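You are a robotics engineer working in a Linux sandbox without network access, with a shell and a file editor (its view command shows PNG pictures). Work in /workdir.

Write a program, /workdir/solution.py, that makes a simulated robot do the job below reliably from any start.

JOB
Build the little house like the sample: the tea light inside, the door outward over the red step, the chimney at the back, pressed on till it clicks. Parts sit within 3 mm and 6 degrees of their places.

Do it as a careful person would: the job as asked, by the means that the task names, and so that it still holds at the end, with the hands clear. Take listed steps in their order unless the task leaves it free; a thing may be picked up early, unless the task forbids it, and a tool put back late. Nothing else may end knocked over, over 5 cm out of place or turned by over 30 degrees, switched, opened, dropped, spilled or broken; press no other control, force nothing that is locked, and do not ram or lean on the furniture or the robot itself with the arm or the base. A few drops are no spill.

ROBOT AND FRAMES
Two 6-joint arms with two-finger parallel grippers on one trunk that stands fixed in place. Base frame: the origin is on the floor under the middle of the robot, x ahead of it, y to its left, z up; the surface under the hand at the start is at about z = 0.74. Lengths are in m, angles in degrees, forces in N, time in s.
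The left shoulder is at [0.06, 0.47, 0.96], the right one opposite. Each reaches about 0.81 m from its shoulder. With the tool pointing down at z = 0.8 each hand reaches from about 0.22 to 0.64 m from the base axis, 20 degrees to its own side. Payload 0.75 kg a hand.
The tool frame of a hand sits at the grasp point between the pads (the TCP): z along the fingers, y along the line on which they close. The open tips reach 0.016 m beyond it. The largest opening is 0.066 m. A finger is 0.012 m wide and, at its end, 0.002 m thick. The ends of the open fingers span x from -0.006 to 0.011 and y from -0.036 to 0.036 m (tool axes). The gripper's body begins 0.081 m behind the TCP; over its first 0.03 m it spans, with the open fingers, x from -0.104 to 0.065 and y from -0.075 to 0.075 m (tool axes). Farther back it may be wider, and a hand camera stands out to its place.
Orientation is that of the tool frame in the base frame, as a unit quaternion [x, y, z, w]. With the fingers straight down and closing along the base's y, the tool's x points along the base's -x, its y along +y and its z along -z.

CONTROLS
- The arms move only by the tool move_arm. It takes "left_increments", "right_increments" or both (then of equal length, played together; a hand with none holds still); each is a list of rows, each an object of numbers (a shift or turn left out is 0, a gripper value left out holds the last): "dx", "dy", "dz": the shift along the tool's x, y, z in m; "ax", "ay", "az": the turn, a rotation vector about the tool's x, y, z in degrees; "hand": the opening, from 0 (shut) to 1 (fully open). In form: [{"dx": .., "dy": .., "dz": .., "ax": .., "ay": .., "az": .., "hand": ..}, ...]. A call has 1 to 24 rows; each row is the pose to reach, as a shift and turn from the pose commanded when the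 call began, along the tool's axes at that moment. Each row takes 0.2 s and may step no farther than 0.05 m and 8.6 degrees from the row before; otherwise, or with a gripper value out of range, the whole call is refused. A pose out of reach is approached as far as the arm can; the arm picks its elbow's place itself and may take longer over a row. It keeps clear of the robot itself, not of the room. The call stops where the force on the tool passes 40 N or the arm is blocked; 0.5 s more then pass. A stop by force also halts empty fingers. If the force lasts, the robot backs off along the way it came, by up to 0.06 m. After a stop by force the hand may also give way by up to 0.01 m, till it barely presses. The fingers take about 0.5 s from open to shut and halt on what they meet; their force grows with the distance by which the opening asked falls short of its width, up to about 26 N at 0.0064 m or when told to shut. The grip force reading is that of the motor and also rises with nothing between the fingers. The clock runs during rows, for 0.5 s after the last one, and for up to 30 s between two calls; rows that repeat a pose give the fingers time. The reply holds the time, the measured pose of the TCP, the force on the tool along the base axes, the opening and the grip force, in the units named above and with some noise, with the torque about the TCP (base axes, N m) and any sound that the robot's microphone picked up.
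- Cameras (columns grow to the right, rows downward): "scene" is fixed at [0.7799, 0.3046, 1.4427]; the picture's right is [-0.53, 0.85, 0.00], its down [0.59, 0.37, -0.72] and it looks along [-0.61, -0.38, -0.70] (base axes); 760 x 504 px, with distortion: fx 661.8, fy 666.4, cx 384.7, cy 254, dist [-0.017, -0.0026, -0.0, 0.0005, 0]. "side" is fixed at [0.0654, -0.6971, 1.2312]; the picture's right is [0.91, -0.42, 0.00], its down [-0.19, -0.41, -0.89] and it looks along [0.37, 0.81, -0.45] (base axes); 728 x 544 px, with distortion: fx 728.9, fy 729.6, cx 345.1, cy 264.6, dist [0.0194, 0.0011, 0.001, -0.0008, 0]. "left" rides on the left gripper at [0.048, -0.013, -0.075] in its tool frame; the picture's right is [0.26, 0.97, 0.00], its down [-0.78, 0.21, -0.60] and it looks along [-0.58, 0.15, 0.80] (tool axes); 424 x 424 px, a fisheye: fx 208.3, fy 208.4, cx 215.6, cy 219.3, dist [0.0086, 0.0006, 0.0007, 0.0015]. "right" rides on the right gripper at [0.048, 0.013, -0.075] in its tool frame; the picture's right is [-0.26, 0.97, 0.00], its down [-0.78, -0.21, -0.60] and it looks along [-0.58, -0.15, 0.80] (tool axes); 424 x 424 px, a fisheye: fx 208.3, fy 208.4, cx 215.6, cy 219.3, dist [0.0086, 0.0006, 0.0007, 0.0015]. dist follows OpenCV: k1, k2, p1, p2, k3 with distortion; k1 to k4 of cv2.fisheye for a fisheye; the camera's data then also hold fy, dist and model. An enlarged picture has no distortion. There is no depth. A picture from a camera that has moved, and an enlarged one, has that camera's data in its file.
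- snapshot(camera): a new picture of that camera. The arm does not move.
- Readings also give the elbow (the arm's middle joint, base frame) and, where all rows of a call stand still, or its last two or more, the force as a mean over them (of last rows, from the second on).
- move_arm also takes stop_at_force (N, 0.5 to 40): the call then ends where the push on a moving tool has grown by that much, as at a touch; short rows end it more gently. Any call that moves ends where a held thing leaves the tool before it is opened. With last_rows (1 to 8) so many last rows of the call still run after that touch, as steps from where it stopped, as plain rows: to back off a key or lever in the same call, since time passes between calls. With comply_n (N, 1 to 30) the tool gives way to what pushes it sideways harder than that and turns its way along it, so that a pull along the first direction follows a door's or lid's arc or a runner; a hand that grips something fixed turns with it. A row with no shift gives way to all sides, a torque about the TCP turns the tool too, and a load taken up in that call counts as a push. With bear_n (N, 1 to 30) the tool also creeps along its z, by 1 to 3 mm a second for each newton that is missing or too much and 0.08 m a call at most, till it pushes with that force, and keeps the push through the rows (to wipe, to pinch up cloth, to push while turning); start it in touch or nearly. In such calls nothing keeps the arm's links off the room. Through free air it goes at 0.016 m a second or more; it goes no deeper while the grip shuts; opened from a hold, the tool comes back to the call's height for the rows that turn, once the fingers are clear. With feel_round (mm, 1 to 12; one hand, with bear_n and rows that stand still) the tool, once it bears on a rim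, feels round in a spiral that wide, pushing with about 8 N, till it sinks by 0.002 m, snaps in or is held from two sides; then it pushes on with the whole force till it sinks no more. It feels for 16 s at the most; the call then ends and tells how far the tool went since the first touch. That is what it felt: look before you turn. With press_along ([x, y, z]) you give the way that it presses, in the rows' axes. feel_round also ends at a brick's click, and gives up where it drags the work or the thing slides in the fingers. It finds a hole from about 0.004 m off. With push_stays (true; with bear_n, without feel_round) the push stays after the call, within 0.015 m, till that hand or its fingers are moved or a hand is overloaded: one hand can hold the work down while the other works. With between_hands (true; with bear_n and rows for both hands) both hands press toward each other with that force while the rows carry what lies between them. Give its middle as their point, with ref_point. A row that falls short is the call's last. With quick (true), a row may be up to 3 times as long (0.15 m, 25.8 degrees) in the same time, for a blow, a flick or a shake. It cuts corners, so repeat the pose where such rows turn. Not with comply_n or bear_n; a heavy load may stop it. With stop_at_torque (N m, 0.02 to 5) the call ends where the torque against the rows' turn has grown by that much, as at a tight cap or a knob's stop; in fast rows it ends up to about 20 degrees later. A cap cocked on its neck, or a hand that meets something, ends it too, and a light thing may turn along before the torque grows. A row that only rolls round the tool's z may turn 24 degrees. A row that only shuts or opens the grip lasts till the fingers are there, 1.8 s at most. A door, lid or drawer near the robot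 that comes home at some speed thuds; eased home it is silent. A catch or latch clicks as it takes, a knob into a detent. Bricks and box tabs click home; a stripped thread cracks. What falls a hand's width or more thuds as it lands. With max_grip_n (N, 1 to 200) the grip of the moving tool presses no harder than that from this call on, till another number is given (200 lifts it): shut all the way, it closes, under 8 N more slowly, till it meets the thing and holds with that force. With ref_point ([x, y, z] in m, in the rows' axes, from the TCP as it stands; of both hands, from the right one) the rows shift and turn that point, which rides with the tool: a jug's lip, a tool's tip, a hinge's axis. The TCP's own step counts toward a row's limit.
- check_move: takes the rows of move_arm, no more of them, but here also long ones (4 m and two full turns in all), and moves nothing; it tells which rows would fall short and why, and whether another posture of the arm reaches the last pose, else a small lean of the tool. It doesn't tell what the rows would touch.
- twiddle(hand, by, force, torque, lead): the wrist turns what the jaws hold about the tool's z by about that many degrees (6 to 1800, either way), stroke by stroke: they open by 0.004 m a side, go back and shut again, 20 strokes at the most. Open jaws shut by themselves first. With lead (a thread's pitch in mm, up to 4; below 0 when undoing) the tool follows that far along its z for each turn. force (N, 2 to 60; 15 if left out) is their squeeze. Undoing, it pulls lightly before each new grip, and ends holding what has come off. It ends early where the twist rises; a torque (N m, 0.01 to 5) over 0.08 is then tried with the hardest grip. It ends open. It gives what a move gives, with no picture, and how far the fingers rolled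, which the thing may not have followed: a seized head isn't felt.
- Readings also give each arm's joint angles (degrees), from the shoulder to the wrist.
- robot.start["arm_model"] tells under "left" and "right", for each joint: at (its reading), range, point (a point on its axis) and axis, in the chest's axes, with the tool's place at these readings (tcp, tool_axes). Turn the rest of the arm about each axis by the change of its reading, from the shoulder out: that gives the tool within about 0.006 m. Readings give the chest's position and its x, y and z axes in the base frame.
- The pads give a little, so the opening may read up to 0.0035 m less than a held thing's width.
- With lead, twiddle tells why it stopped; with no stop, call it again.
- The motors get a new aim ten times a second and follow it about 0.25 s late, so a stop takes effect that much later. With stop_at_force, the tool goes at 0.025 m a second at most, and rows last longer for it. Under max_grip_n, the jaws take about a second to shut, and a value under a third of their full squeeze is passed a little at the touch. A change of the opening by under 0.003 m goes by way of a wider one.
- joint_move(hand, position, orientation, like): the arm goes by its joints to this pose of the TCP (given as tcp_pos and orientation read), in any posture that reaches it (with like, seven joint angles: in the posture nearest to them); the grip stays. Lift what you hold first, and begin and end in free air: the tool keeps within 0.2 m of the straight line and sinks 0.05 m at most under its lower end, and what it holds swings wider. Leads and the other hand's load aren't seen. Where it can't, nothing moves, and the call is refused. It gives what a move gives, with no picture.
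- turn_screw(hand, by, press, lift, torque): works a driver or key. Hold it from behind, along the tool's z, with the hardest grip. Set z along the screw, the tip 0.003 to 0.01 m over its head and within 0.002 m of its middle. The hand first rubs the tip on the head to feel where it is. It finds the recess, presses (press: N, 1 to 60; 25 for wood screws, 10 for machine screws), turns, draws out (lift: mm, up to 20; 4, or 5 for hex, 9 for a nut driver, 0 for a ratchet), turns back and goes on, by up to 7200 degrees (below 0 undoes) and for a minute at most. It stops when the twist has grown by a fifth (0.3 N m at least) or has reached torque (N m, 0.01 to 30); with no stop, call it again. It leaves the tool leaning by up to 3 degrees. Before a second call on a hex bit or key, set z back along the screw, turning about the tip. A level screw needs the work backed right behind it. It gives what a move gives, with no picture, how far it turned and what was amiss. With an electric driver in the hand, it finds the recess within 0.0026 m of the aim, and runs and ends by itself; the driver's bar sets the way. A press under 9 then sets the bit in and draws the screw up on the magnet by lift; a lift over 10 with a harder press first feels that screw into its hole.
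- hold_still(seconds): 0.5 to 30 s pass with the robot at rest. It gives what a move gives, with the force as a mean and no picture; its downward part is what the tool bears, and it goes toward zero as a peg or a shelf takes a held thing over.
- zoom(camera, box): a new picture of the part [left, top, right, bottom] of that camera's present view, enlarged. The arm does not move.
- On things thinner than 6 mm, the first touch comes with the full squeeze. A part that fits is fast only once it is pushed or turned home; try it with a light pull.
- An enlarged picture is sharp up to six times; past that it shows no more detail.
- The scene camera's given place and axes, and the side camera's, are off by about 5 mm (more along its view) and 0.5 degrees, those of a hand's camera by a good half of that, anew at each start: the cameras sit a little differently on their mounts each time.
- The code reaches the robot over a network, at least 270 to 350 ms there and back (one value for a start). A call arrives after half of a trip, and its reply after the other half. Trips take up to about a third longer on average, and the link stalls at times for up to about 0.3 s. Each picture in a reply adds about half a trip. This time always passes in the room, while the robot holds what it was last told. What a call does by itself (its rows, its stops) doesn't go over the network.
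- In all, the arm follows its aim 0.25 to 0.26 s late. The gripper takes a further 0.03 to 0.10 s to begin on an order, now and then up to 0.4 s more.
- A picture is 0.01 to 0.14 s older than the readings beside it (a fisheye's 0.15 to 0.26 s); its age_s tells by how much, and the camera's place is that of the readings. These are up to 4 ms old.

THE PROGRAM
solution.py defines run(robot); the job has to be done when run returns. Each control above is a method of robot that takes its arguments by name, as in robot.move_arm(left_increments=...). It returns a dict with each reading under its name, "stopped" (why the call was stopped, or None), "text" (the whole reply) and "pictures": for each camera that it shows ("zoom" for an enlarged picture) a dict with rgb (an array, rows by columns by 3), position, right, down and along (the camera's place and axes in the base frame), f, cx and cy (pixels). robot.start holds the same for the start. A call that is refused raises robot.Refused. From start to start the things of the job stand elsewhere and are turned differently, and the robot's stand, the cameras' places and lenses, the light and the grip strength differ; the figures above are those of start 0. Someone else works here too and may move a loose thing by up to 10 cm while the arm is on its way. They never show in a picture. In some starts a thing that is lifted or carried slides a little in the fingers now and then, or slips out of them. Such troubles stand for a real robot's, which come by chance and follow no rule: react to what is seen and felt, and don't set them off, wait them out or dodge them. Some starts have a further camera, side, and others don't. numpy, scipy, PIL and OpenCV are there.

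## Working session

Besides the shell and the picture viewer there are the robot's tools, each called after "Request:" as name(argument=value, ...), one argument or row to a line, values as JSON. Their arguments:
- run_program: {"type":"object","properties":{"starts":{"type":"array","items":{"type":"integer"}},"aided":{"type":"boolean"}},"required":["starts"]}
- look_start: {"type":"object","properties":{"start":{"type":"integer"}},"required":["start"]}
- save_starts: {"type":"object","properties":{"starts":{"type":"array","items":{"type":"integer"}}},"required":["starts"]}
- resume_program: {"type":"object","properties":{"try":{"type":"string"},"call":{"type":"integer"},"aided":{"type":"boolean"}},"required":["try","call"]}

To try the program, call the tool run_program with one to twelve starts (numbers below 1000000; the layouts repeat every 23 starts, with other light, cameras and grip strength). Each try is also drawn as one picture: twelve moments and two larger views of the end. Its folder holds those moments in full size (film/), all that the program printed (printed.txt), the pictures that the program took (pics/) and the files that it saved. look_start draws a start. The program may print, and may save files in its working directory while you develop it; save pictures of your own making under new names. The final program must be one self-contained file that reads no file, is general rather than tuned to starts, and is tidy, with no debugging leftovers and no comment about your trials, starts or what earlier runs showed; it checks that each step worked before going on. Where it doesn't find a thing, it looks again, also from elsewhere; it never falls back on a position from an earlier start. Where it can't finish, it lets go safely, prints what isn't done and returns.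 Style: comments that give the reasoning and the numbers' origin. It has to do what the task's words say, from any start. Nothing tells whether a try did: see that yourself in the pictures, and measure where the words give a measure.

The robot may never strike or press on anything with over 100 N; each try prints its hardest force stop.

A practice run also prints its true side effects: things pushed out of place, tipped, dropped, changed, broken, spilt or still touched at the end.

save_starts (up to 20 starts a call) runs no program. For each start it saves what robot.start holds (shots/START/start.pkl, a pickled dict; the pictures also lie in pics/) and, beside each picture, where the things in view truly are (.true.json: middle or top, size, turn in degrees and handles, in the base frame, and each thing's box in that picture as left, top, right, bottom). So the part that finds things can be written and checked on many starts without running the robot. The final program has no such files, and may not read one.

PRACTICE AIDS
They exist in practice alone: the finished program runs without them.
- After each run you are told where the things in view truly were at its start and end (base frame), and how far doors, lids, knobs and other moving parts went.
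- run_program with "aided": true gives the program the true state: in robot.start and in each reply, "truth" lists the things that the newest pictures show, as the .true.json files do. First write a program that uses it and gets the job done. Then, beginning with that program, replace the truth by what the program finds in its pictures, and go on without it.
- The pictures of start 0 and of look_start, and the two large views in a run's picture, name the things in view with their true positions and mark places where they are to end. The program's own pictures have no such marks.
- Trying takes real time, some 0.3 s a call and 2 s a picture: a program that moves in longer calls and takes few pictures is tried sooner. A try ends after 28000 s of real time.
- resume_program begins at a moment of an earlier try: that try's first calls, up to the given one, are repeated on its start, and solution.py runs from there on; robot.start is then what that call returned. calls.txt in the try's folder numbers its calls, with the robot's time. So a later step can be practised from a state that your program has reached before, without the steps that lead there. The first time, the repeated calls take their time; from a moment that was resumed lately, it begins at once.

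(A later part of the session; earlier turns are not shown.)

```bash
cd /workdir && cat src/60_job*
```

```text
# ----------------------------------------------------------------------------------------------
# Taking and putting.
# ----------------------------------------------------------------------------------------------

HOVER = 7.0     # the hand may come to rest this far below its goal, so a part waits this high


class Descent:
    """A held part on its way down to a place. What counts is the middle of its foot."""

    def __init__(self, arm, place):
        self.part, self.place = arm.held, place
        middle, corners = (apply(place.pose, points) for points in (self.part.shape.middle, self.part.shape.corners))
        self.foot = apply(inv(place.pose), [*middle[:2], corners[:, 2].min()])

    def over(self, height):
        """The hand's pose that holds the part so high over the place."""
        return shift(z=height) @ self.place.pose @ inv(self.part.local)

    @property
    def miss(self):
        return apply(self.part.pose, self.foot) - apply(self.place.pose, self.foot)

    def is_lined_up(self, distance, angle):
        return self.part.is_at(Place(None, shift(z=self.miss[2]) @ self.place.pose, 0), distance, angle)


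class Handler(Scout):
    """Moves things, and checks each move by sight."""

    @property
    def clicked(self):
        return "snap" in self.link.heard

    def approach(self, arm, thing, pose, opening):
        """Brings the hand to just short of a pose in a thing's frame, looking at the thing on the way."""
        self.travel(arm, thing.pose @ pose @ shift(z=-APPROACH), opening)
        self.look_round(arm)
        for distance in (LIFT, 12):
            if not self.sight.look([arm.side], thing.family()).get(thing, True):
                verdicts = self.sight.look(self.sight.fixed, thing.family())
                if not verdicts.get(thing):
                    if thing.parent is None or verdicts.get(thing.parent):
                        thing.lose()
                    raise Trouble(f"the {thing.name} is not where it was")
                arm.joints.loosen(JOINT_ERROR / 2)      # so it is the hand that is not where it seems
                self.sight.look([arm.side], thing.family())
            arm.steer(thing.pose @ pose @ shift(z=-distance), 1.5)

    def take(self, arm, thing, grasp):
        """Closes the fingers on a thing."""
        self.approach(arm, thing, grasp.pose, grasp.opening)
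        goal = thing.pose @ grasp.pose
        arm.glide(goal)
        if norm(apply(arm.pose, TIP) - apply(goal, TIP)) > 1.3:
            arm.steer(goal, 1.0, tries=2)
        if Grasps([grasp]).heights(thing.pose)[0] < 2.5:    # the table itself sets the height best
            arm.glide(goal, push=1.0)
        arm.grip(0, grasp.force)
        self.unsettle(thing)
        if not -PADS_GIVE < arm.width - grasp.width < 2:
            raise Trouble(f"the fingers missed the {thing.name}")

    def pick(self, arm, part, grasp):
        self.take(arm, part, grasp)
        # The closing fingers centre and square the part; along the pads it stays where it was.
        tip, meant = arm.pose @ shift(*TIP), grasp.pose @ shift(*TIP)
        offset = to_six(inv(tip) @ part.pose @ meant) * (1, 0, 1, 0, 1, 0)
        giver = part.parent if part.parent in self.arms else None
        part.put(tip @ from_six(offset) @ inv(meant), PINCHED, arm, tip)
        arm.held, arm.grasp, part.done, part.setbacks = part, grasp, False, 0
        if giver:
            giver.held = None
            giver.grip(giver.grasp.opening)
            self.withdraw(giver, APPROACH)
        else:
            arm.glide(shift(z=LIFT) @ arm.goal_pose, 2.5)
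        self.watch(arm)

    def watch(self, arm, place=None, touched=False):
        """Measures the held part and the place where it is to go, in the same pictures."""
        part, home = arm.held, place and place.home
        if home and touched:
            self.unsettle(home)
        focus = np.vstack([part.corners, apply(place.pose, grid((-45, 45), (-35, 35), [0]))]) if home else None
        groups = [home.family(), part.stack()] if home else [part.stack()]
        clearly = SURE if part is self.light else CLEARLY_SEEN      # the hand shades its white top
        for doubt, enough in ((PINCHED / 2, clearly), (SLIPPED, SEEN)):
            part.loosen(doubt, arm.pose @ shift(*TIP))
            verdicts = self.sight.look([arm.side, *self.sight.fixed], *groups, focus=focus, enough=enough)
            if not verdicts.get(home, True):
                raise Trouble(f"the {home.name} is not where it was")
            if verdicts.get(part, True):
                return
        raise Trouble(f"the {part.name} does not sit in the fingers as it did")

    def put(self, arm, place):
        """Lowers the held part on to its place and into it."""
        part, descent = arm.held, Descent(arm, place)
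        if not descent.is_lined_up(8, 10):
            # A gable comes down outside the side walls and then moves in against them.
            outward = (GAP + 8) * unit((place.pose - self.base.pose)[:3, 3] * (1, 1, 0))
            outward *= part in self.gables and place.home is self.base
            self.travel(arm, shift(*outward) @ descent.over(place.depth + LIFT))
            self.look_round(arm)
        self.watch(arm, place)
        for _ in range(5):
            if not descent.is_lined_up(np.inf, 15):
                raise Trouble(f"the {part.name} has turned in the fingers")
            arm.steer(descent.over(place.depth + HOVER), 1.3, apply(part.local, descent.foot))
            self.watch(arm, place, touched=True)
            if descent.is_lined_up(6, 8) and (self.insert if place.depth else self.lay)(arm, descent):
                return
        raise Trouble(f"the {part.name} does not go in")

    @staticmethod
    def lay(arm, descent):
        """Nothing guides the roof along its ridge, so it must come down right. Tells whether it did."""
        arm.glide(descent.over(0), 1.0, 0.3)
        return not descent.place.home or descent.miss[2] < 2 and abs(descent.miss @ descent.place.pose[:3, 1]) < 1.1

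    def insert(self, arm, descent):
        """The bevels guide a part in from 1.3 mm off; if it lands on the rim, it is slid over.
        Tells whether it went in."""
        aside, depth = np.zeros(3), descent.place.depth
        for _ in range(4):
            arm.glide(shift(*aside) @ descent.over(depth - 1), 1.0, 2.0)
            # The chimney can also sink by tipping over beside its peg, which only a picture tells.
            if descent.miss[2] > depth - 2 or arm.held is self.chimney:
                self.watch(arm, descent.place, touched=True)
                if not descent.is_lined_up(4, 6):
                    return False
            if descent.miss[2] < depth - 2:
                return self.press(arm, descent) if arm.held is self.chimney else self.push_home(arm, descent)
            aside -= descent.miss * (1, 1, 0)
        return False

    def push_home(self, arm, descent):
        for push in (2.5, 4, 6):
            arm.glide(descent.over(0), 1.0, push)
            if push > 3 and arm.held in self.walls:     # if it is caught, it now turns in the fingers
                self.watch(arm, descent.place, touched=True)
                if not descent.is_lined_up(4, 6):
                    return False
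            if descent.miss[2] < 1.5:
                break
        return descent.miss[2] < TAB / 2    # if the fingertips rest on the plate, the part drops the rest

    def press(self, arm, descent):
        """Presses the chimney on till it clicks, as long as it stands straight on its peg."""
        for push in (2.5, 4, 6, 9, 13):
            if not self.clicked:
                arm.glide(descent.over(0), 1.0, push)
            if self.clicked:
                return True
            self.watch(arm, descent.place, touched=True)
            if not descent.is_lined_up(2.5, 8):
                break
        return False

    def centre_roof(self, arm):
        """The chimney may have dragged the roof along its ridge. Now that it is fast, it draws it back."""
        goal, ridge = arm.pose, self.base.pose[:3, 1]
        for _ in range(4):
            self.unsettle(self.roof)
            self.sight.look([arm.side, *self.sight.fixed], self.base.stack())
            off = (self.roof.local - ROOF_SEAT)[1, 3]
            if abs(off) < 1:
                return
            goal = shift(*-off * ridge) @ goal
            arm.glide(goal, 1.0, 0.3)

    def release(self, arm, home):
        part, arm.held = arm.held, None
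        part.put(part.pose, LET_GO, home)
        if home is self.roof:
            self.centre_roof(arm)
        arm.grip(arm.grasp.opening)
        self.withdraw(arm, 45)
        self.unsettle(part)
        tilt = tilt_of(part.pose)
        part.upset = tilt > part.steady + 10
        if 10 < tilt < 80:      # it has tipped one way or the other
            part.lose()
        elif not self.sight.look([arm.side, *self.sight.fixed], part.family()).get(part):
            self.inspect(part.family(), [part])

    @staticmethod
    def withdraw(arm, distance):
        arm.glide(arm.goal_pose @ shift(z=-LIFT), 2.5)
        arm.move(arm.goal_pose @ shift(z=LIFT - distance))

    def deliver(self, arm, place):
        if arm.held is self.chimney:
            self.link.heard, self.roof.done = "", False     # the hand may drag the roof, so that is judged anew
        self.put(arm, place)
        arm.held.seatings += place.home is arm.held.seats[0].home
        self.release(arm, place.home)

    def transfer(self, part, route):
        """Carries a part along a route, if there is one. With two plans, it goes from hand to hand."""
        for plan in route:
            self.pick(plan.arm, part, plan.grasp)
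            if plan is route[-1]:
                self.deliver(plan.arm, plan.place)
            else:
                self.travel(plan.arm, plan.place.pose @ inv(part.local))
                self.watch(plan.arm)
        return bool(route)

    def bring(self, part, targets):
        direct = partial(Routes(self.arms, part).direct, part.pose, targets)
        return self.transfer(part, direct() or part.upset and direct(part.rescues) or [])

    def upright_rests(self, part):
        return part.vacant(part.slots) if part.slots else rests(part, self.spots_for(part, MIDDLE), np.eye(4))

    def set_down(self, arm):
        """Lowers the held part, as it hangs, on to a free spot and lets it go there."""
        part = arm.held
        place = plan_put(arm, rests(part, self.spots_for(part, MIDDLE), part.posture))
        if not place:
            raise Trouble(f"there is no room to put the {part.name} down")
        self.travel(arm, shift(z=LIFT) @ place.pose @ inv(part.local))
        arm.glide(place.pose @ inv(part.local), push=0.5)
        self.release(arm, None)

    def drag(self, part, arm, touch, move):
        """Presses lightly on a part with the shut fingers and draws it over the table."""
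        touch = inv(part.pose) @ touch
        self.approach(arm, part, touch, 1.0)
        arm.glide(part.pose @ touch, push=3.0)
        part.lose()
        part.local, part.upset = shift(*move) @ part.pose, True
        goals = arm.line(arm.goal_pose, part.pose @ touch, 3.0)
        arm.goal = goals[-1]
        arm.send([goal + arm.lead for goal in goals])
        self.withdraw(arm, APPROACH)

    def slide_base(self, site):
        base = self.base
        arm, grasp, way = plan_slide(self.arms, base, site, obstacles_of(self.world, *base.stack()))
        self.take(arm, base, grasp)
        arm.follow([arm.inverse(pose @ grasp.pose) for pose in [*way, way[-1]]])
        arm.glide(way[-1] @ grasp.pose)
        arm.relax()
        reached = arm.pose @ inv(grasp.pose)
        base.put(on_table(*reached[:2, 3], yaw_of(reached)), 3 * NUDGED)
        arm.grip(grasp.opening)
        self.withdraw(arm, APPROACH)
        if not self.sight.look([arm.side], base.stack()).get(base):
            raise Trouble("the base is not where it was slid to")

    def recover(self):
        """After a trouble: lets go of what is pinched but not held, and gets into free air."""
        for arm in sorted(self.arms, key=lambda arm: bool(arm.held)):
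            if arm.held:
                arm.glide(shift(z=LIFT) @ arm.goal_pose, 2.5)
            elif arm.pinching or not is_clear(hand_at(arm.pose, arm.width), obstacles_of(self.world), 15):
                arm.grip(arm.width + 8)
                self.withdraw(arm, APPROACH)
            arm.find_aim()


# ----------------------------------------------------------------------------------------------
# The job.
# ----------------------------------------------------------------------------------------------

class Builder(Handler):
    """Decides from what it sees what is to be done next, so it can go on after any mishap."""

    def __init__(self, robot):
        super().__init__(robot)
        self.base_moves = 0

    def unfinished(self):
        """The parts that are not in place. A part must at first be well within the job's 3 mm and
        6 degrees, to allow for the error of the measure."""
        for part in self.parts:
            limits = (2.8, 5.5) if part.done or part.seatings > 2 else (2.0, 4.0)
            seated = any(part.parent is seat.home and part.is_at(seat, *limits) for seat in part.seats)
            part.done = part.known and seated and (part is not self.chimney or self.clicked)
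        return [part for part in self.parts if not part.done]

    def measure_house(self):
        house = self.base.stack()
        self.unsettle(self.base)
        walls = np.vstack([wall.corners for wall in self.walls])
        looks = [self.sight.look([camera], house) for camera in self.cameras(walls, 2)]
        for wall in self.walls:
            if {verdicts[wall] for verdicts in looks if wall in verdicts} == {False}:
                wall.lose()
                raise Trouble(f"the {wall.name} is not where it was")

    def move_base(self, parts):
        """Makes one move towards a site from which these parts can be mounted, if that is needed."""
        base, arms = self.base, self.arms
        walls = [part for part in parts if part.parent is self.holder]
        for relayed in ([], walls[-1:], walls):     # as few as can be go from one arm to the other
            if self.base_moves > 7 or all_in_reach(arms, base, base.pose, parts, relayed):
                return False
            site = plan_site(arms, base, parts, relayed, self.covered)
            if site is not None:
                break
        else:
            return False
        self.base_moves += 1
        way = [Placed(BASE, pose) for pose in on_table(*np.linspace(site_of(base), site, 6).T)]
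        for part in parts:
            if part.parent is None and in_the_way(site_of(base), site[None], part)[0]:
                return any(self.bring(part, rests(part, [spot], part.posture))
                           for spot in self.spots_for(part, part.middle[:2], way))
        self.slide_base(site)
        return True

    def advance(self, part):
        """Takes a part to its seat or, if no arm can, into a position from which that is easier."""
        part.attempts += 1
        if part.attempts > 10:
            raise Trouble(f"the {part.name} does not stay in place")
        routes = Routes(self.arms, part, self.upright_rests(part))
        lying = rests(part, self.spots_for(part, MIDDLE), turn("x", 90), turn("x", -90))
        if not self.transfer(part, routes.onward(part.pose) or routes.roundabout(lying)):
            drag = part.parent is None and routes.dragging(self.covered)
            if not drag:
                raise Trouble(f"no arm can bring the {part.name} to its place")
            self.drag(part, *drag)

    def resume(self, arm, to_seat):
        """Goes on with a part that is still held after a trouble; the more often, the more humbly."""
        part = arm.held
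        part.setbacks += 1
        place = (to_seat and part.setbacks < 2 and plan_put(arm, part.seats)
                 or part.setbacks < 3 and plan_put(arm, self.upright_rests(part)))
        if place:
            self.deliver(arm, place)
        else:
            self.set_down(arm)

    def step(self):
        """Does the next thing that is needed; tells whether there was one."""
        if self.door.own_shape is not DOOR_GABLE:
            self.survey()
        self.review()
        if self.unfinished()[:1] in ([], [self.roof]) and not any(arm.held for arm in self.arms):
            self.measure_house()
        todo = self.unfinished()
        if not todo:
            return False
        part = todo[0]
        for arm in self.arms:
            if arm.held:
                self.resume(arm, arm.held is part)
                return True
        if self.roof.parent is self.base and part not in (self.roof, self.chimney):
            if not self.bring(self.roof, self.upright_rests(self.roof)):
                raise Trouble("the roof cannot be taken off again")
            return True
        if part is self.light and not part.upset and self.bring(part, part.seats):
            return True
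        # The base is gripped by its slots, so it can be moved only while they are empty.
        if part.upset or any(wall.parent is self.base for wall in self.walls) or not self.move_base(todo):
            self.advance(part)
        return True

    def build(self):
        troubles, shaken = [], False
        for _ in range(50):     # a smooth run takes about a dozen steps
            try:
                if shaken:
                    self.recover()
                shaken = False
                if not self.step():
                    return
            except Exception as trouble:    # whatever it is, the hands must not be left as they are
                print(f"Trouble: {trouble}.")
                troubles, shaken = troubles + [str(trouble)], True
                if troubles.count(str(trouble)) > getattr(trouble, "patience", 1):
                    return

    def leave(self):
        """Puts down what is still held and takes the hands clear."""
        for arm in self.arms * 4:
            try:
                if arm.held:
                    self.recover()
                    self.resume(arm, False)
                self.park(arm)
            except Trouble as trouble:
                print(f"Trouble: {trouble}.")


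def run(robot):
    builder = Builder(robot)
    builder.build()
    builder.leave()
    unfinished = [part.name for part in builder.unfinished()]
    print(f"Not done; not in place: {', '.join(unfinished)}." if unfinished else "The house is built.")
```

```bash
cd /workdir && cat src/45_sight* src/25_world*
```

```text
# ----------------------------------------------------------------------------------------------
# Looking and searching.
# ----------------------------------------------------------------------------------------------

SEEN = 0.45     # wrong poses seldom get more than a third of their edge points borne out
GONE = 0.2      # even in deep shade, more are found of a thing that is there
SURE = 0.55     # a search picks the best of many poses, so it must ask for more
CLEARLY_SEEN = 0.65     # a part that has turned a little in the fingers may still get half
SHOT_ERROR = (0.25, 0.25, 0.5, 0.05, 0.05, 0.1)     # allows for lenses and shapes not being exact
GUESSED = np.array([8.0, 8.0, 0.0, 0.0, 0.0, 8.0])  # how far off `guesses` is
CLIMBED = np.array([2.0, 2.0, 2.0, 6.0, 6.0, 6.0])  # how far off `likely_poses` is
IN_SLOT = np.array([0.3, 0.25, 0.1, 1.5, 0.2, 0.6])  # how far off a wall in a slot is
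TILE = 110.0    # half the side of the squares in which the table is searched
TILES = grid((310, 530), (-440, -220, 0, 220))
CELL = 5.0
CELL_X, CELL_Y = np.arange(150, 720, CELL), np.arange(-500, 400, CELL)


def cells_at(points):
    """The indices of the table's cells under these points."""
    return tuple(np.clip(((points[..., k] - cells[0]) / CELL).round().astype(int), 0, len(cells) - 1)
                 for k, cells in enumerate((CELL_X, CELL_Y)))


class Sight:
    """All cameras, and the ways to use them."""

    def __init__(self, link, world, arms):
        self.link, self.world = link, world
        views = {name: View(picture) for name, picture in link.start["pictures"].items()}
        self.lenses, self.mounts = views, {arm.side: arm.eye for arm in arms}
        self.fixed = [name for name in ("scene", "side") if name in views]
        for name in self.fixed:
            self.mounts[name] = Node(world, None, views[name].stated_pose, (4, 4, 8, 0.45, 0.45, 0.45))
        self.shot, self.first_views = Node(world), {}
        self.votes = np.zeros((2, len(CELL_X), len(CELL_Y)), int)   # for bare table, and against

    def picture(self, camera, points=None):
        """A new picture; enlarged on these points, if any (None if they are out of view)."""
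        lens, mount = self.lenses[camera], self.mounts[camera]
        if points is None:
            view = View(self.link.call("snapshot", camera=camera)["pictures"][camera], self.shot)
        else:
            # The rim of a fisheye would take up most of the enlarged picture.
            rim = 0.1 * lens.size if lens.lens == "fisheye" else np.zeros(2)
            pixels = lens.pixels(apply(inv(mount.pose), points))
            low, high = np.maximum(pixels.min(0) - 14, rim), np.minimum(pixels.max(0) + 14, lens.size - rim)
            if (high - low).min() < 24:
                return None
            box = [int(x) for x in (*low, *high)]
            view = View(self.link.call("zoom", camera=camera, box=box)["pictures"]["zoom"], self.shot)
        view.mount, view.pose = mount, mount.pose
        return view

    def keep(self, view):
        """Fixes a view's camera and the arms in it where they are, so that it can be used later."""
        view.mount = Node(self.world, None, view.mount.pose)
        view.others = [Placed(body.shape, body.pose) for body in self.world.bodies()]
        return view

    def open(self, view):
        self.shot.put(view.mount.pose, SHOT_ERROR, view.mount)
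        view.pose = self.shot.pose
        return view

    def undo(self, view, state):
        self.world.restore(state)
        view.pose = self.shot.pose

    def match(self, view, *groups, enough=SEEN):
        """Fits each group of bodies in turn, keeping the good fits.

        Tells for each body whether it is there; those that hardly show are left out."""
        verdicts = {}
        self.open(view)
        for bodies in groups:
            state, fit = self.world.state(), Fit(view, bodies)
            good = share(fit.found) > (enough if bodies is groups[-1] else SEEN)
            for body in bodies:
                found = fit.points(body) * good
                if good and len(found) > 20 and share(found) < CLEARLY_SEEN:
                    found = self.try_leanings(view, body, found)
                if share(found) > SEEN or len(found) > 20 and share(found) < GONE:
                    verdicts[body] = share(found) > SEEN
            if not good:
                self.undo(view, state)
        return verdicts

    def try_leanings(self, view, body, found):
        """Lets a wall that fits badly lean another way, if that is clearly better. Gives its `found`."""
        before = self.world.state()
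        best = max(share(found) + 0.2, SURE), found, before
        for pose in body.leanings():
            body.put(pose, IN_SLOT, body.parent)
            found = Fit(view, [body]).found
            if share(found) > best[0]:
                best = share(found), found, self.world.state()
            self.undo(view, before)
        self.undo(view, best[2])
        return best[1]

    def look(self, cameras, *groups, focus=None, enough=SEEN):
        """Like `match`, in an enlarged picture of each camera. One that shows a body is enough."""
        if focus is None:
            focus = np.vstack([body.corners for bodies in groups for body in bodies])
        verdicts = {}
        for view in filter(None, (self.picture(camera, focus) for camera in cameras)):
            for body, there in self.match(view, *groups, enough=enough).items():
                verdicts[body] = verdicts.get(body) or there
        return verdicts

    def try_poses(self, views, body, poses, spread):
        """Leaves the body at the pose that fits best, and tells how well that is."""
        before, outcomes = self.world.state(), []
        for pose in poses:
            self.world.restore(before)
            body.put(pose, spread, pivot=pose @ shift(*body.shape.middle))
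            body.tie_to(views[0].mount)
            fits = [Fit(self.open(view), [body]) for view in views]
            marks = np.concatenate([fit.points(material=body.shape.mark) for fit in fits])
            # A pose that hides the mark is a little less sure than one that shows it rightly.
            marked = min((marks.sum() + 3) / (len(marks) + 10) / 0.35, 1)
            score = share(np.concatenate([fit.found for fit in fits])) * marked * body.has_room()
            outcomes.append((score, self.world.state()))
        score, state = max(outcomes, key=lambda outcome: outcome[0])
        self.world.restore(state)
        return score

    def search(self, camera, bodies):
        """Looks with one camera for bodies that stand on the table; those found become known."""
        box = grid((-TILE - 50, TILE + 50), (-TILE - 50, TILE + 50), (0, 80))
        views = [(self.picture(camera, box + (*tile, TABLE_Z)), tile) for tile in TILES]
        for body in bodies:
            found = []
            for view, tile in views:
                if view:
                    found += guesses(self.open(view), body.shape, body.turns, tile, TILE, self.world.bodies())
            for _ in range(3):
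                found = sorted((guess for guess in found if guess[0] > 0.3), key=lambda guess: -guess[0])
                if body.known or not found:
                    break
                near = [norm((pose - found[0][1])[:3, 3]) < body.shape.radius for _, pose in found]
                self.confirm(camera, body, [pose for (_, pose), here in zip(found, near) if here][:16])
                found = [guess for guess, here in zip(found, near) if not here]

    def confirm(self, camera, body, poses):
        """Tries guessed poses in a close view, and then the best one turned half round. The holder
        looks most alike when it is also shifted by one slot."""
        before = self.world.state()
        view = self.picture(camera, apply(poses[0], body.shape.corners))
        if view:
            self.try_poses([view], body, poses, GUESSED)
            pose = body.pose
            self.world.restore(before)
            twins = [pose @ shift(x) @ turn("z", 180) for x in (0, -SLOT_PITCH, SLOT_PITCH)]
            if self.try_poses([view], body, [pose, *twins], GUESSED / 2) > SURE:
                body.regain()
            else:
                self.world.restore(before)

    def redness(self, view, door_pose):
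        """For the points of a gable's door at this pose that a view shows, how red they are."""
        points, eye = apply(door_pose, DOOR_POINTS), view.pose[:3, 3]
        rays, pixels = unit(points - eye), view.project(points)
        depth = cast(eye, rays, self.world.bodies())[0]
        shown = view.shows(pixels) & (depth > norm(points - eye, axis=1)) & (rays @ door_pose[:3, 1] > 0.2)
        return view.likeness(sample(view.rgb, pixels[None])[0], RED)[shown]

    def changes(self, size):
        """The two places where the fixed cameras show most that is new and not known, of about this size."""
        cells, change = grid(CELL_X, CELL_Y, [TABLE_Z + 10]), 0.0
        for camera, then in self.first_views.items():
            now, eye = self.keep(self.picture(camera)), then.pose[:3, 3]
            edges = cv2.blur(edge_maps(200 * (now.rgb + 20) / (then.rgb + 20)).max(0), (5, 5))
            hidden = np.isfinite(cast(eye, unit(cells - eye), then.others + now.others)[0]).reshape(len(CELL_X), -1)
            pixels = now.project(cells).reshape(*hidden.shape, 2)
            change += sample(edges, pixels) * (now.shows(pixels) & ~binary_dilation(hidden, iterations=2))
        change = cv2.GaussianBlur(change * binary_dilation(self.votes[0], iterations=20), None, size / CELL / 2).ravel()
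        first = cells[change.argmax()]
        return [first, cells[np.argmax(change * (norm(cells - first, axis=1) > 2 * size))]]

    def map_table(self, view):
        """Notes which cells of the table this view shows bare and which it shows covered."""
        cells, eye = grid(CELL_X, CELL_Y, [TABLE_Z]), view.pose[:3, 3]
        hidden = np.isfinite(cast(eye, unit(cells - eye), self.world.bodies())[0])
        pixels = view.project(cells).reshape(len(CELL_X), len(CELL_Y), 2)
        shown = view.shows(pixels) & ~binary_dilation(hidden.reshape(pixels.shape[:2]), iterations=2)
        colours = sample(view.rgb, pixels) / view.white
        bare = (colours.min(-1) > 0.55) & (colours.min(-1) > 0.78 * colours.max(-1))   # stains and shade pass
        # A white thing shows only by its sharp edges.
        sharp = sample(cv2.dilate(edge_maps(view.rgb).max(0), None), pixels) > 0.9
        bare &= ~binary_dilation(shown & sharp, iterations=2)
        self.votes += [shown & bare, shown & ~bare]


# ----------------------------------------------------------------------------------------------
# What is known about the room. Arms, cameras and things form a tree of poses, and one Kalman
# filter holds the doubt about all of them. So a picture of the base also corrects the arm that
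# took it, and a picture of the fingers corrects the camera's mount.
# ----------------------------------------------------------------------------------------------

EXACT = np.zeros(6)
Placed = namedtuple("Placed", "shape pose")     # a shape at a pose that is only thought of


class World:
    def __init__(self):
        self.nodes, self.doubt = [], np.zeros((0, 0))
        Body(self, "trunk", TRUNK, Node(self))

    def state(self):
        return [(node.parent, node.local) for node in self.nodes], self.doubt.copy()

    def restore(self, state):
        for node, link in zip(self.nodes, state[0]):
            node.parent, node.local = link
        self.doubt = state[1].copy()

    def bodies(self):
        return [node for node in self.nodes if isinstance(node, Body) and node.known]


class Node:
    """A pose relative to a parent (or the room). Its error is a small motion in its own frame."""

    def __init__(self, world, parent=None, local=np.eye(4), spread=EXACT):
        self.world, self.parent, self.local = world, parent, local
        self.block = slice(len(world.doubt), len(world.doubt) + 6)
        world.nodes.append(self)
        world.doubt = np.pad(world.doubt, (0, 6))
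        self.loosen(spread)

    @property
    def pose(self):
        return self.parent.pose @ self.local if self.parent else self.local

    def own_rates(self):
        return np.eye(6)

    def nudge(self, error):
        self.local = self.local @ from_six(error)

    def rates(self, frame):
        """How this node moves, in the given frame, with each of the world's errors."""
        rates = self.parent.rates(frame) if self.parent else np.zeros((6, len(self.world.doubt)))
        rates[:, self.block] = carry(inv(frame) @ self.pose) @ self.own_rates()
        return rates

    def loosen(self, spread, pivot=None, keep=1.0):
        """Adds doubt: shifts and turns in the pivot's frame. `keep` scales the doubt that was there."""
        root = np.diag(spread) if pivot is None else carry(inv(self.pose) @ pivot) * spread
        doubt = self.world.doubt
        doubt[self.block] *= keep
        doubt[:, self.block] *= keep
        doubt[self.block, self.block] += root @ root.T

    def put(self, pose, spread, parent=None, pivot=None):
        self.parent, self.local = parent, inv(parent.pose) @ pose if parent else pose
        self.loosen(spread, pivot, keep=0.0)


class Body(Node):
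    """A node with a shape. It counts in pictures and as an obstacle while its place is known."""

    def __init__(self, world, name, shape, parent=None):
        super().__init__(world, parent)
        self.name, self.shape, self.own_shape = name, shape, shape
        self.found = parent is not None
        self.upset = False      # it has fallen, and may lie in any position

    @property
    def known(self):
        return self.found and getattr(self.parent, "known", True)

    @property
    def middle(self):
        return apply(self.pose, self.shape.middle)

    @property
    def corners(self):
        return apply(self.pose, self.shape.corners)

    def stack(self):
        """The body with all that stands on it."""
        return [self] + [body for node in self.world.nodes if node.parent is self for body in node.stack()]

    def family(self):
        """The whole stack that the body belongs to."""
        return self.parent.family() if isinstance(self.parent, Body) else self.stack()

    def leanings(self):
        """The poses in which a wall can rest in its slot: once pushed, it stays leaning by 5 to 13 degrees."""
        if self.shape not in (SIDE_WALL, DOOR_GABLE, WINDOW_GABLE) or not isinstance(self.parent, Body):
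            return []
        upright = shift(*self.pose[:3, 3]) @ turn("z", yaw_of(self.pose))
        return [upright @ turn("x", angle) for angle in (0, -6, 6, -11, 11)]

    def tie_to(self, camera):
        """A body that was placed on the table by a camera's picture errs with that camera."""
        rates, ray = camera.rates(self.pose), apply(inv(self.pose), camera.pose[:3, 3])
        rates[:3] -= np.outer(ray / ray[2], rates[2])
        rates[3:5] = 0
        mix = np.eye(len(self.world.doubt))
        mix[self.block] += rates
        self.world.doubt = mix @ self.world.doubt @ mix.T

    def lose(self):
        """Until it is found again, the body and what stands on it are sought as one shape."""
        self.found, self.upset = False, self.upset or self.parent is not None
        self.put(self.pose, EXACT)
        if self.stack()[1:]:
            pieces = [(body.own_shape, inv(self.pose) @ body.pose) for body in self.stack()]
            self.shape = joined(*pieces, mark=self.own_shape.mark or BURNT)

    def regain(self):
        self.found, self.shape = True, self.own_shape
```

```bash
cd /workdir && cat dev/tw.py; cat dev/th.py; cat dev/rp.py; cat dev/tlean.py; cat runs/028_start115/printed.txt | head -30; ls runs/028_start115
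```

```text
# usage: tw.py RUN NAME[,NAME] [FROM] [STEP] : history of true places in the room
import pickle,sys,numpy as np
l=pickle.load(open(f'/workdir/runs/{sys.argv[1]}/log.pkl','rb'));last={};a=sys.argv+['0','3'][len(sys.argv)-3:]
for i,(n,k,o) in enumerate(l):
    for t in o.get('truth',[]):
        if any(x in t['name'] for x in sys.argv[2].split(',')) and 'centre' in t:
            c=np.array(t['centre'])*1000;v=np.r_[c,t['tilt'],t['yaw']]
            if all(np.abs(v-u).max()>float(a[4]) for u in last.get(t['name'],[])[-2 if 'side' in t['name'] or 'holder' in t['name'] else -1:]):
                last.setdefault(t['name'],[]).append(v)
                if i>=int(a[3]): print(i,t['name'][:12],*v.round().astype(int),end=' | ')
print()
# usage: th.py RUN NAME [FROM] : history of a thing's true place relative to the base
import pickle,sys,numpy as np
l=pickle.load(open(f'/workdir/runs/{sys.argv[1]}/log.pkl','rb'));last=None;B=None
for i,(n,k,o) in enumerate(l):
    T=o.get('truth',[]);B=next((t for t in T if t['name']=='house base'),B);row=[]
    for t in T:
        if any(x in t['name'] for x in sys.argv[2].split(',')) and B:
            d=(np.array(t['centre'])-B['centre'])*1000;z=(d[0]+1j*d[1])*np.exp(-1j*np.radians(B['yaw']))
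            row.append('%s %.1f %.1f z%.0f t%d y%d'%(t['name'][:9],z.real,z.imag,t['centre'][2]*1000-740,t['tilt'],(t['yaw']-B['yaw']+180)%360-180))
    if row and row!=last and i>=int((sys.argv+[0])[3]): print(i,' | '.join(row));last=row
# replays a run's log through its own solution.py up to a call; gives the builder as `b`
import pickle,os,sys,numpy as np,cv2
class Stop(BaseException): pass
class Replay:
    Refused=ZeroDivisionError
    def __init__(s,log,upto): s.l=log;s.i=0;s.upto=upto;s.start=log[0][2]
    def __getattr__(s,n):
        def f(**k):
            if s.i>=s.upto: raise Stop
            s.i+=1;assert s.l[s.i][0]==n,(s.i,n,s.l[s.i][0]);return s.l[s.i][2]
        return f
def replay(run,upto,cur=False):
    import glob
    src=''.join(open(f).read() for f in sorted(glob.glob('/workdir/src/*.py'))) if cur else open(f'/workdir/runs/{run}/solution.py').read()
    g={};exec(compile(src[:src.index('\ndef run(robot)')],run,'exec'),g)
    log=pickle.load(open(f'/workdir/runs/{run}/log.pkl','rb'));b=g['Builder'](Replay(log,upto))
    try: b.build()
    except Stop: pass
    return b,g,log
# replays with the old code, and at chosen calls runs the new match on the side
import sys,glob;sys.path.insert(0,'/workdir/dev')
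from rp import *
np.set_printoptions(precision=1,suppress=True,linewidth=200)
run,lo,hi,drop=sys.argv[1],int(sys.argv[2]),int(sys.argv[3]),sys.argv[4]
base=''.join(open(f).read() for f in sorted(glob.glob('/workdir/old/src_v6/*.py')))
g={};exec(compile(base[:base.index('\ndef run(robot)')]+f"\n_p=print;SALT=5;NDROP=1;DROPS=['{drop}']\n"+open('/workdir/dev/inject.py').read(),'x','exec'),g)
import textwrap,re
new=open('/workdir/src/45_sight.py').read()+open('/workdir/src/25_world.py').read()
def meth(n):
    i=new.index(f'    def {n}(');j=new.index('\n    def ',i);l={};exec(textwrap.dedent(new[i:j]),g,l);return l[n]
S=g['Sight'];S.undo=meth('undo');tl=meth('try_leanings');g['Body'].leanings=meth('leanings');nm=meth('match');om=S.match
def try_leanings(s,view,body,found):
    r=tl(s,view,body,found)
    if body.leanings(): print(R.i,body.name,'%.2f/%d -> %.2f'%(g['share'](found),len(found),g['share'](r)),'tilt %.1f'%g['tilt_of'](body.pose) if r is not found else '')
    return r
S.try_leanings=try_leanings
def match(s,view,*a,**k):
    if R.i>=lo:
        st=s.world.state();nm(s,view,*a,**k);s.world.restore(st)
    return om(s,view,*a,**k)
S.match=match
log=pickle.load(open(f'/workdir/runs/{run}/log.pkl','rb'));R=Replay(log,min(hi,len(log)-1))
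b=g['Builder'](R)
try: b.build()
except Stop: pass
no side
@91 Trouble: the fingers missed the base.
The house is built.
calls.txt
film
film.png
log.pkl
o007.jpg
o016.jpg
o017.jpg
o018.jpg
o019.jpg
o020.jpg
o021.jpg
o024.jpg
o026.jpg
o028.jpg
o029.jpg
o030.jpg
o033.jpg
o035.jpg
o037.jpg
o038.jpg
o039.jpg
o040.jpg
o041.jpg
o044.jpg
o045.jpg
o048.jpg
o057.jpg
o058.jpg
o060.jpg
o061.jpg
o062.jpg
o067.jpg
o068.jpg
o070.jpg
o071.jpg
o077.jpg
o078.jpg
o079.jpg
o082.jpg
o083.jpg
o086.jpg
o095.jpg
o098.jpg
o099.jpg
o104.jpg
o118.jpg
o119.jpg
o120.jpg
o123.jpg
o124.jpg
o128.jpg
o129.jpg
o134.jpg
o142.jpg
o143.jpg
o145.jpg
o146.jpg
o147.jpg
o153.jpg
o154.jpg
o160.jpg
o161.jpg
o162.jpg
o164.jpg
o165.jpg
o168.jpg
o174.jpg
o175.jpg
o178.jpg
o179.jpg
o180.jpg
o183.jpg
o184.jpg
o191.jpg
o192.jpg
o193.jpg
o197.jpg
o198.jpg
o203.jpg
o211.jpg
o212.jpg
o214.jpg
o215.jpg
o216.jpg
o222.jpg
o223.jpg
o228.jpg
o229.jpg
o231.jpg
o232.jpg
o233.jpg
o234.jpg
o240.jpg
o241.jpg
o248.jpg
o249.jpg
o250.jpg
o252.jpg
o253.jpg
o257.jpg
o263.jpg
o264.jpg
o267.jpg
o268.jpg
o269.jpg
o274.jpg
o275.jpg
o282.jpg
o283.jpg
o284.jpg
o285.jpg
o288.jpg
o289.jpg
o292.jpg
o293.jpg
o296.jpg
o297.jpg
o303.jpg
o310.jpg
o311.jpg
o315.jpg
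o316.jpg
o317.jpg
o321.jpg
o322.jpg
o328.jpg
o329.jpg
o330.jpg
o331.jpg
o334.jpg
o335.jpg
o340.jpg
o348.jpg
o349.jpg
o351.jpg
o352.jpg
o353.jpg
o359.jpg
o360.jpg
o363.jpg
o364.jpg
o366.jpg
o367.jpg
o369.jpg
o370.jpg
o372.jpg
o373.jpg
o377.jpg
o378.jpg
o379.jpg
o380.jpg
o383.jpg
o384.jpg
o385.jpg
o388.jpg
o389.jpg
o392.jpg
o393.jpg
pics
printed.txt
solution.py
trace.txt
```

```bash
cd /workdir && cat src/55_scout*
```

```text
# ----------------------------------------------------------------------------------------------
# Getting about, and keeping track of the things.
# ----------------------------------------------------------------------------------------------

# How far off a thing may be (shifts and turns in its own frame; for a held one, at the fingertips).
NUDGED = np.array([1.5, 1.5, 0.0, 0.0, 0.0, 1.0])
LET_GO = np.array([1.0, 1.0, 1.5, 2.5, 2.5, 2.0])
PINCHED = np.array([1.5, 0.3, 1.5, 1.5, 2.5, 1.5])
SLIPPED = np.array([6.0, 0.3, 6.0, 3.0, 15.0, 3.0])
HUNT_REACH = 55.0   # how far round one place a fallen part is sought in one set of pictures


class Scout:
    """Knows the things of the job and where they are."""

    def __init__(self, robot):
        self.link, self.world = Link(robot), World()
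        self.arms = [Arm(self.link, self.world, side) for side in ("left", "right")]
        self.sight = Sight(self.link, self.world, self.arms)
        eyes = [self.sight.mounts[camera].pose[:3, 3] for camera in self.sight.fixed]
        self.parking = {arm: parking_pose(arm, eyes) for arm in self.arms}
        thing = partial(Thing, self.world)
        self.sample, self.holder = thing("sample", HOUSE), thing("holder", HOLDER)
        self.base = thing("base", BASE, BASE_GRASPS)
        on_base, in_holder = partial(places, self.base, TAB), partial(places, self.holder, TAB, (0, 180))
        self.light = thing("tea light", TEA_LIGHT, LIGHT_GRASPS, LIGHT_RESCUES, on_base(ROUND, LIGHT_SEAT), steady=35)
        sides = [thing("side wall", SIDE_WALL, SIDE_GRASPS, SIDE_RESCUES, on_base((0, 180), seat),
                       in_holder(*SIDE_SLOTS)) for seat in SIDE_SEATS]
        # The door's gable gets its door once a picture has shown where that is.
        self.door, self.window = self.gables = [
            thing(name, WINDOW_GABLE, GABLE_GRASPS, GABLE_RESCUES, on_base(angles, seat), in_holder(*GABLE_SLOTS))
            for name, angles, seat in (("door gable", [0], DOOR_SEAT), ("window gable", (0, 180), WINDOW_SEAT))]
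        self.roof = thing("roof", ROOF, ROOF_GRASPS, ROOF_RESCUES, places(self.base, 0, [0], ROOF_SEAT), steady=20)
        self.chimney = thing("chimney", CHIMNEY, CHIMNEY_GRASPS, CHIMNEY_RESCUES,
                             places(self.roof, PEG, ROUND, CHIMNEY_SEAT), steady=14)
        # The side walls go before the gables: between two gables they would have only 0.5 mm to spare.
        self.walls = sides + self.gables
        self.parts = [self.light, *self.walls, self.roof, self.chimney]
        for wall, slot in zip(self.walls, SIDE_SLOTS + GABLE_SLOTS):
            wall.put(self.holder.pose @ slot, IN_SLOT, self.holder)
            wall.regain()
        self.holder.lose()

    def other(self, arm):
        return self.arms[arm is self.arms[0]]

    def go(self, arm, goal, opening=None):
        obstacles = obstacles_of(self.world, *(arm.held.stack() if arm.held else ()))
        other = self.other(arm)
        way = arm.held and plan_carry(arm, goal, obstacles, self.covered)
        obstacles += arm_at(other, other.pose, other.width)
        arm.follow(way or plan_way(arm, goal, obstacles, max(arm.width, opening or 0)))
        # The more the posture has changed, the farther off the estimate of the aim can be.
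        arm.aim_is_rough |= norm((arm.pose - arm.goal_pose)[:3, 3]) > 9
        arm.find_aim()
        if opening and not arm.held and abs(opening - arm.width) > 0.5:
            arm.grip(opening)

    def travel(self, arm, goal, opening=None):
        """Takes an arm to a pose, after the other one has made room (unless it holds out a part)."""
        self.park(self.other(arm))
        self.go(arm, goal, opening)

    def park(self, *arms):
        for arm in arms:
            if not arm.held and norm((arm.pose - self.parking[arm])[:3, 3]) > 50:
                self.go(arm, self.parking[arm])

    def look_round(self, arm):
        """A wide picture of all that stands on the table, which corrects the arm's offsets."""
        standing = [thing for thing in things_of(self.world) if thing.family()[0].parent is None]
        view, state = self.sight.picture(arm.side), self.world.state()
        for doubt in (EXACT, JOINT_ERROR / 2) if standing else ():
            arm.joints.loosen(doubt)
            if any(self.sight.match(view, standing).values()):
                self.sight.map_table(view)
                return
        self.world.restore(state)

    def hand_cameras(self, points, count, arms=None, facing=UP):
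        """Brings hand cameras to see these points from several sides, and names each in its turn."""
        arms = arms or [arm for arm in self.arms if arm.held] or self.arms
        views = viewpoints(arms, points, count, facing)
        for arm, pose in sorted(views, key=lambda view: view[0] is not views[0][0]):
            self.travel(arm, pose, OPENING)
            self.look_round(arm)
            yield arm.side

    def cameras(self, points, count, facing=UP):
        yield from self.sight.fixed
        yield from self.hand_cameras(points, count, facing=facing)

    def survey(self):
        """Finds all things, and measures the errors of both arms by them and by their own fingers."""
        self.park(*self.arms)
        for arm in self.arms:
            arm.find_aim()
        self.review()
        for camera in self.sight.fixed:
            self.sight.first_views[camera] = view = self.sight.keep(self.sight.picture(camera))
            self.sight.map_table(view)
        for arm in self.arms:
            thing = min(self.holder, self.base, key=lambda thing: norm(thing.middle - arm.joints.shoulder))
            for camera in self.hand_cameras(thing.corners, 1, [arm]):
                for opening in (OPENING, 30):
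                    arm.grip(opening)
                    self.sight.look([camera], arm.fingers, focus=apply(arm.pose, grid((-15, 20), (-55, 55), (-10, 16))))
                self.look_round(arm)
                self.sight.look([camera], thing.stack())
        self.find_door()

    def find_door(self):
        """Looks which gable in the holder has the red door, and on which side."""
        slots = self.door.slots
        for slot in slots:
            for camera in self.cameras(apply(slot.pose, DOOR_POINTS), 2, facing=-slot.pose[:3, 1]):
                view = self.sight.picture(camera, np.vstack([body.corners for body in self.holder.stack()]))
                if view and any(self.sight.match(view, self.holder.stack()).values()):
                    reds = [share(self.sight.redness(view, place.pose), 12) for place in slots]
                    if max(reds) > SEEN:
                        index = np.argmax(reds)
                        self.door.shape = self.door.own_shape = DOOR_GABLE
                        self.door.put(slots[index].pose, IN_SLOT, self.holder)
                        self.window.put(slots[index - 2].pose, IN_SLOT, self.holder)
                        return
        self.holder.lose()
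        self.holder.upset = True    # so that it is sought with all cameras
        raise Trouble("no gable shows a door")

    def review(self):
        """Makes sure that all things are still where they were, and looks for those that are not."""
        families = [thing.stack() for thing in things_of(self.world) if thing.parent is None]
        for family in families:
            family[0].loosen(NUDGED, on_table(*family[0].middle[:2]))
        # The wide picture is too coarse to measure by; it only tells what needs a closer look.
        state = self.world.state()
        verdicts = self.sight.match(self.sight.picture("scene"), *families)
        self.world.restore(state)
        for family in families:
            doubtful = [thing for thing in family if not verdicts.get(thing, thing.parent)
                        and not (thing is self.light and thing.done)]   # the walls shade it too much
            if doubtful:
                self.inspect(family, doubtful)
        # The sample is found first, so that its roof and chimney are not taken for the loose ones.
        missing = [thing for thing in (self.sample, self.base, self.holder, self.roof, *self.walls, self.light,
                                       self.chimney) if not thing.found]
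        if missing:
            self.find(missing)

    def inspect(self, family, doubtful):
        missed = []
        for camera in self.cameras(np.vstack([thing.corners for thing in doubtful]), 2):
            verdicts = self.sight.look([camera], family)
            doubtful = [thing for thing in doubtful if not verdicts.get(thing)]
            missed += [] if camera in self.sight.fixed else verdicts
            if not doubtful:
                break
        for thing in doubtful:
            if thing in missed and thing.known:
                thing.lose()

    def find(self, things):
        self.park(*self.arms)
        standing = [thing for thing in things if not thing.upset]
        for camera in self.sweep() if standing else ():
            self.sight.search(camera, standing)
            standing = [thing for thing in standing if not thing.found]
            if not standing:
                break
        for thing in things:
            if not thing.found:
                self.hunt(thing)

    def sweep(self):
        """Names the fixed cameras, then brings hand cameras over the table, strip by strip. They look
        away from the robot, so that even at the table's edge a dark thing shows against white."""
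        yield from self.sight.fixed
        for x, y in [*grid([290], (-50, 100, -200, -350)), *grid([410], (-275, -125, 25, 175))]:
            points = grid((x - 60, x, x + 60), (y - 60, y + 60), [TABLE_Z + 10])
            yield from self.hand_cameras(points, 1, facing=np.array([-1.0, 0.0, 0.2]))

    def hunt(self, thing):
        """Looks for a thing in any position: where the table has changed, where it was, and round that."""
        last, searched = thing.middle, []
        changed = self.sight.changes(thing.shape.radius) if self.sight.first_views else []
        ring = [last + 1.7 * HUNT_REACH * turn("z", angle)[:3, 0] for angle in ROUND[::2]]
        for centre in [*changed[:1], last, *changed[1:], *ring]:
            if all(norm((centre - other)[:2]) > HUNT_REACH / 3 for other in searched):
                searched.append(centre)
                score, place = self.hunt_at(thing, centre, 0.8)
                if SEEN < score and not thing.found:    # it may lie partly outside these pictures
                    self.hunt_at(thing, place, SURE)
                if thing.found:
                    return
        raise Missing(f"the {thing.name} is not to be found")

    def hunt_at(self, thing, centre, enough):
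        """Tells how well and where the thing fits best near a centre; with enough, it counts as found."""
        centre, reach = np.r_[centre[:2], TABLE_Z + 30], HUNT_REACH + thing.shape.radius / 2
        top = max([60, *(other.corners[:, 2].max() - TABLE_Z for other in things_of(self.world)
                         if norm((other.middle - centre)[:2]) < reach)])
        rings = (reach, 5), (reach / 2, 15), (reach / 4, 35), (reach / 2, top + 20)
        points = np.array([(*spot, TABLE_Z + z) for radius, z in rings for spot in circle(*centre[:2], radius, 12)])
        views = [self.sight.keep(view) for camera in self.cameras(points, 3)
                 for view in [self.sight.picture(camera, points)] if view]
        poses = likely_poses(views, thing.shape, centre, HUNT_REACH, things_of(self.world))
        poses += [place.pose for place in thing.vacant([*thing.seats[:1], *thing.slots])
                  if norm(place.pose[:2, 3] - centre[:2]) < HUNT_REACH]
        state = self.world.state()
        score, place = self.sight.try_poses(views, thing, poses, CLIMBED), thing.middle
        if score > enough:
            thing.regain()
            self.settle(thing)
        else:
            self.world.restore(state)
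        return score, place

    @staticmethod
    def settle(thing):
        """Notes how a thing that was found again lies: it may have fallen into a seat or a slot."""
        pose = thing.pose
        if thing.is_round:      # its grasps are laid out from its x axis, so take one that is level
            pose = pose @ turn("z", bearing(pose[2]) + 90)
        thing.put(pose, LET_GO / 2, *thing.homes())
        thing.upset = thing.parent is None and thing.rescues is not None

    def unsettle(self, thing):
        """Whatever the hand has touched may have moved a little, with all that is joined to it."""
        for body in thing.family():
            if body.parent is None:
                body.loosen(NUDGED, on_table(*body.middle[:2]))
            elif body in self.walls or body is self.roof:
                body.loosen(NUDGED if body is self.roof else IN_SLOT * (0.5, 0.3, 0, 1, 0, 0.5))

    def covered(self, points):
        """Whether something other than the job's things is on the table at these points, or no table."""
        sides = ConvexHull(np.vstack([thing.corners[:, :2] for thing in things_of(self.world)])).equations
        amid = (grid(CELL_X, CELL_Y, [1]) @ sides.T).max(1).reshape(len(CELL_X), -1) < 15
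        bare, not_bare = self.sight.votes
        taken = np.uint8((2 * bare <= not_bare) & ((not_bare > 0) | ~amid))
        # Specks of under 25 by 45 mm are stains and shadows.
        taken = np.maximum(*[cv2.morphologyEx(taken, cv2.MORPH_OPEN, np.ones(size)) for size in ((5, 9), (9, 5))])
        return taken[cells_at(points)] > 0

    def spots_for(self, part, wish, keep_free=()):
        return free_spots(self.arms, part, self.covered, [*keep_free, *obstacles_of(self.world, *part.stack())], wish)
```

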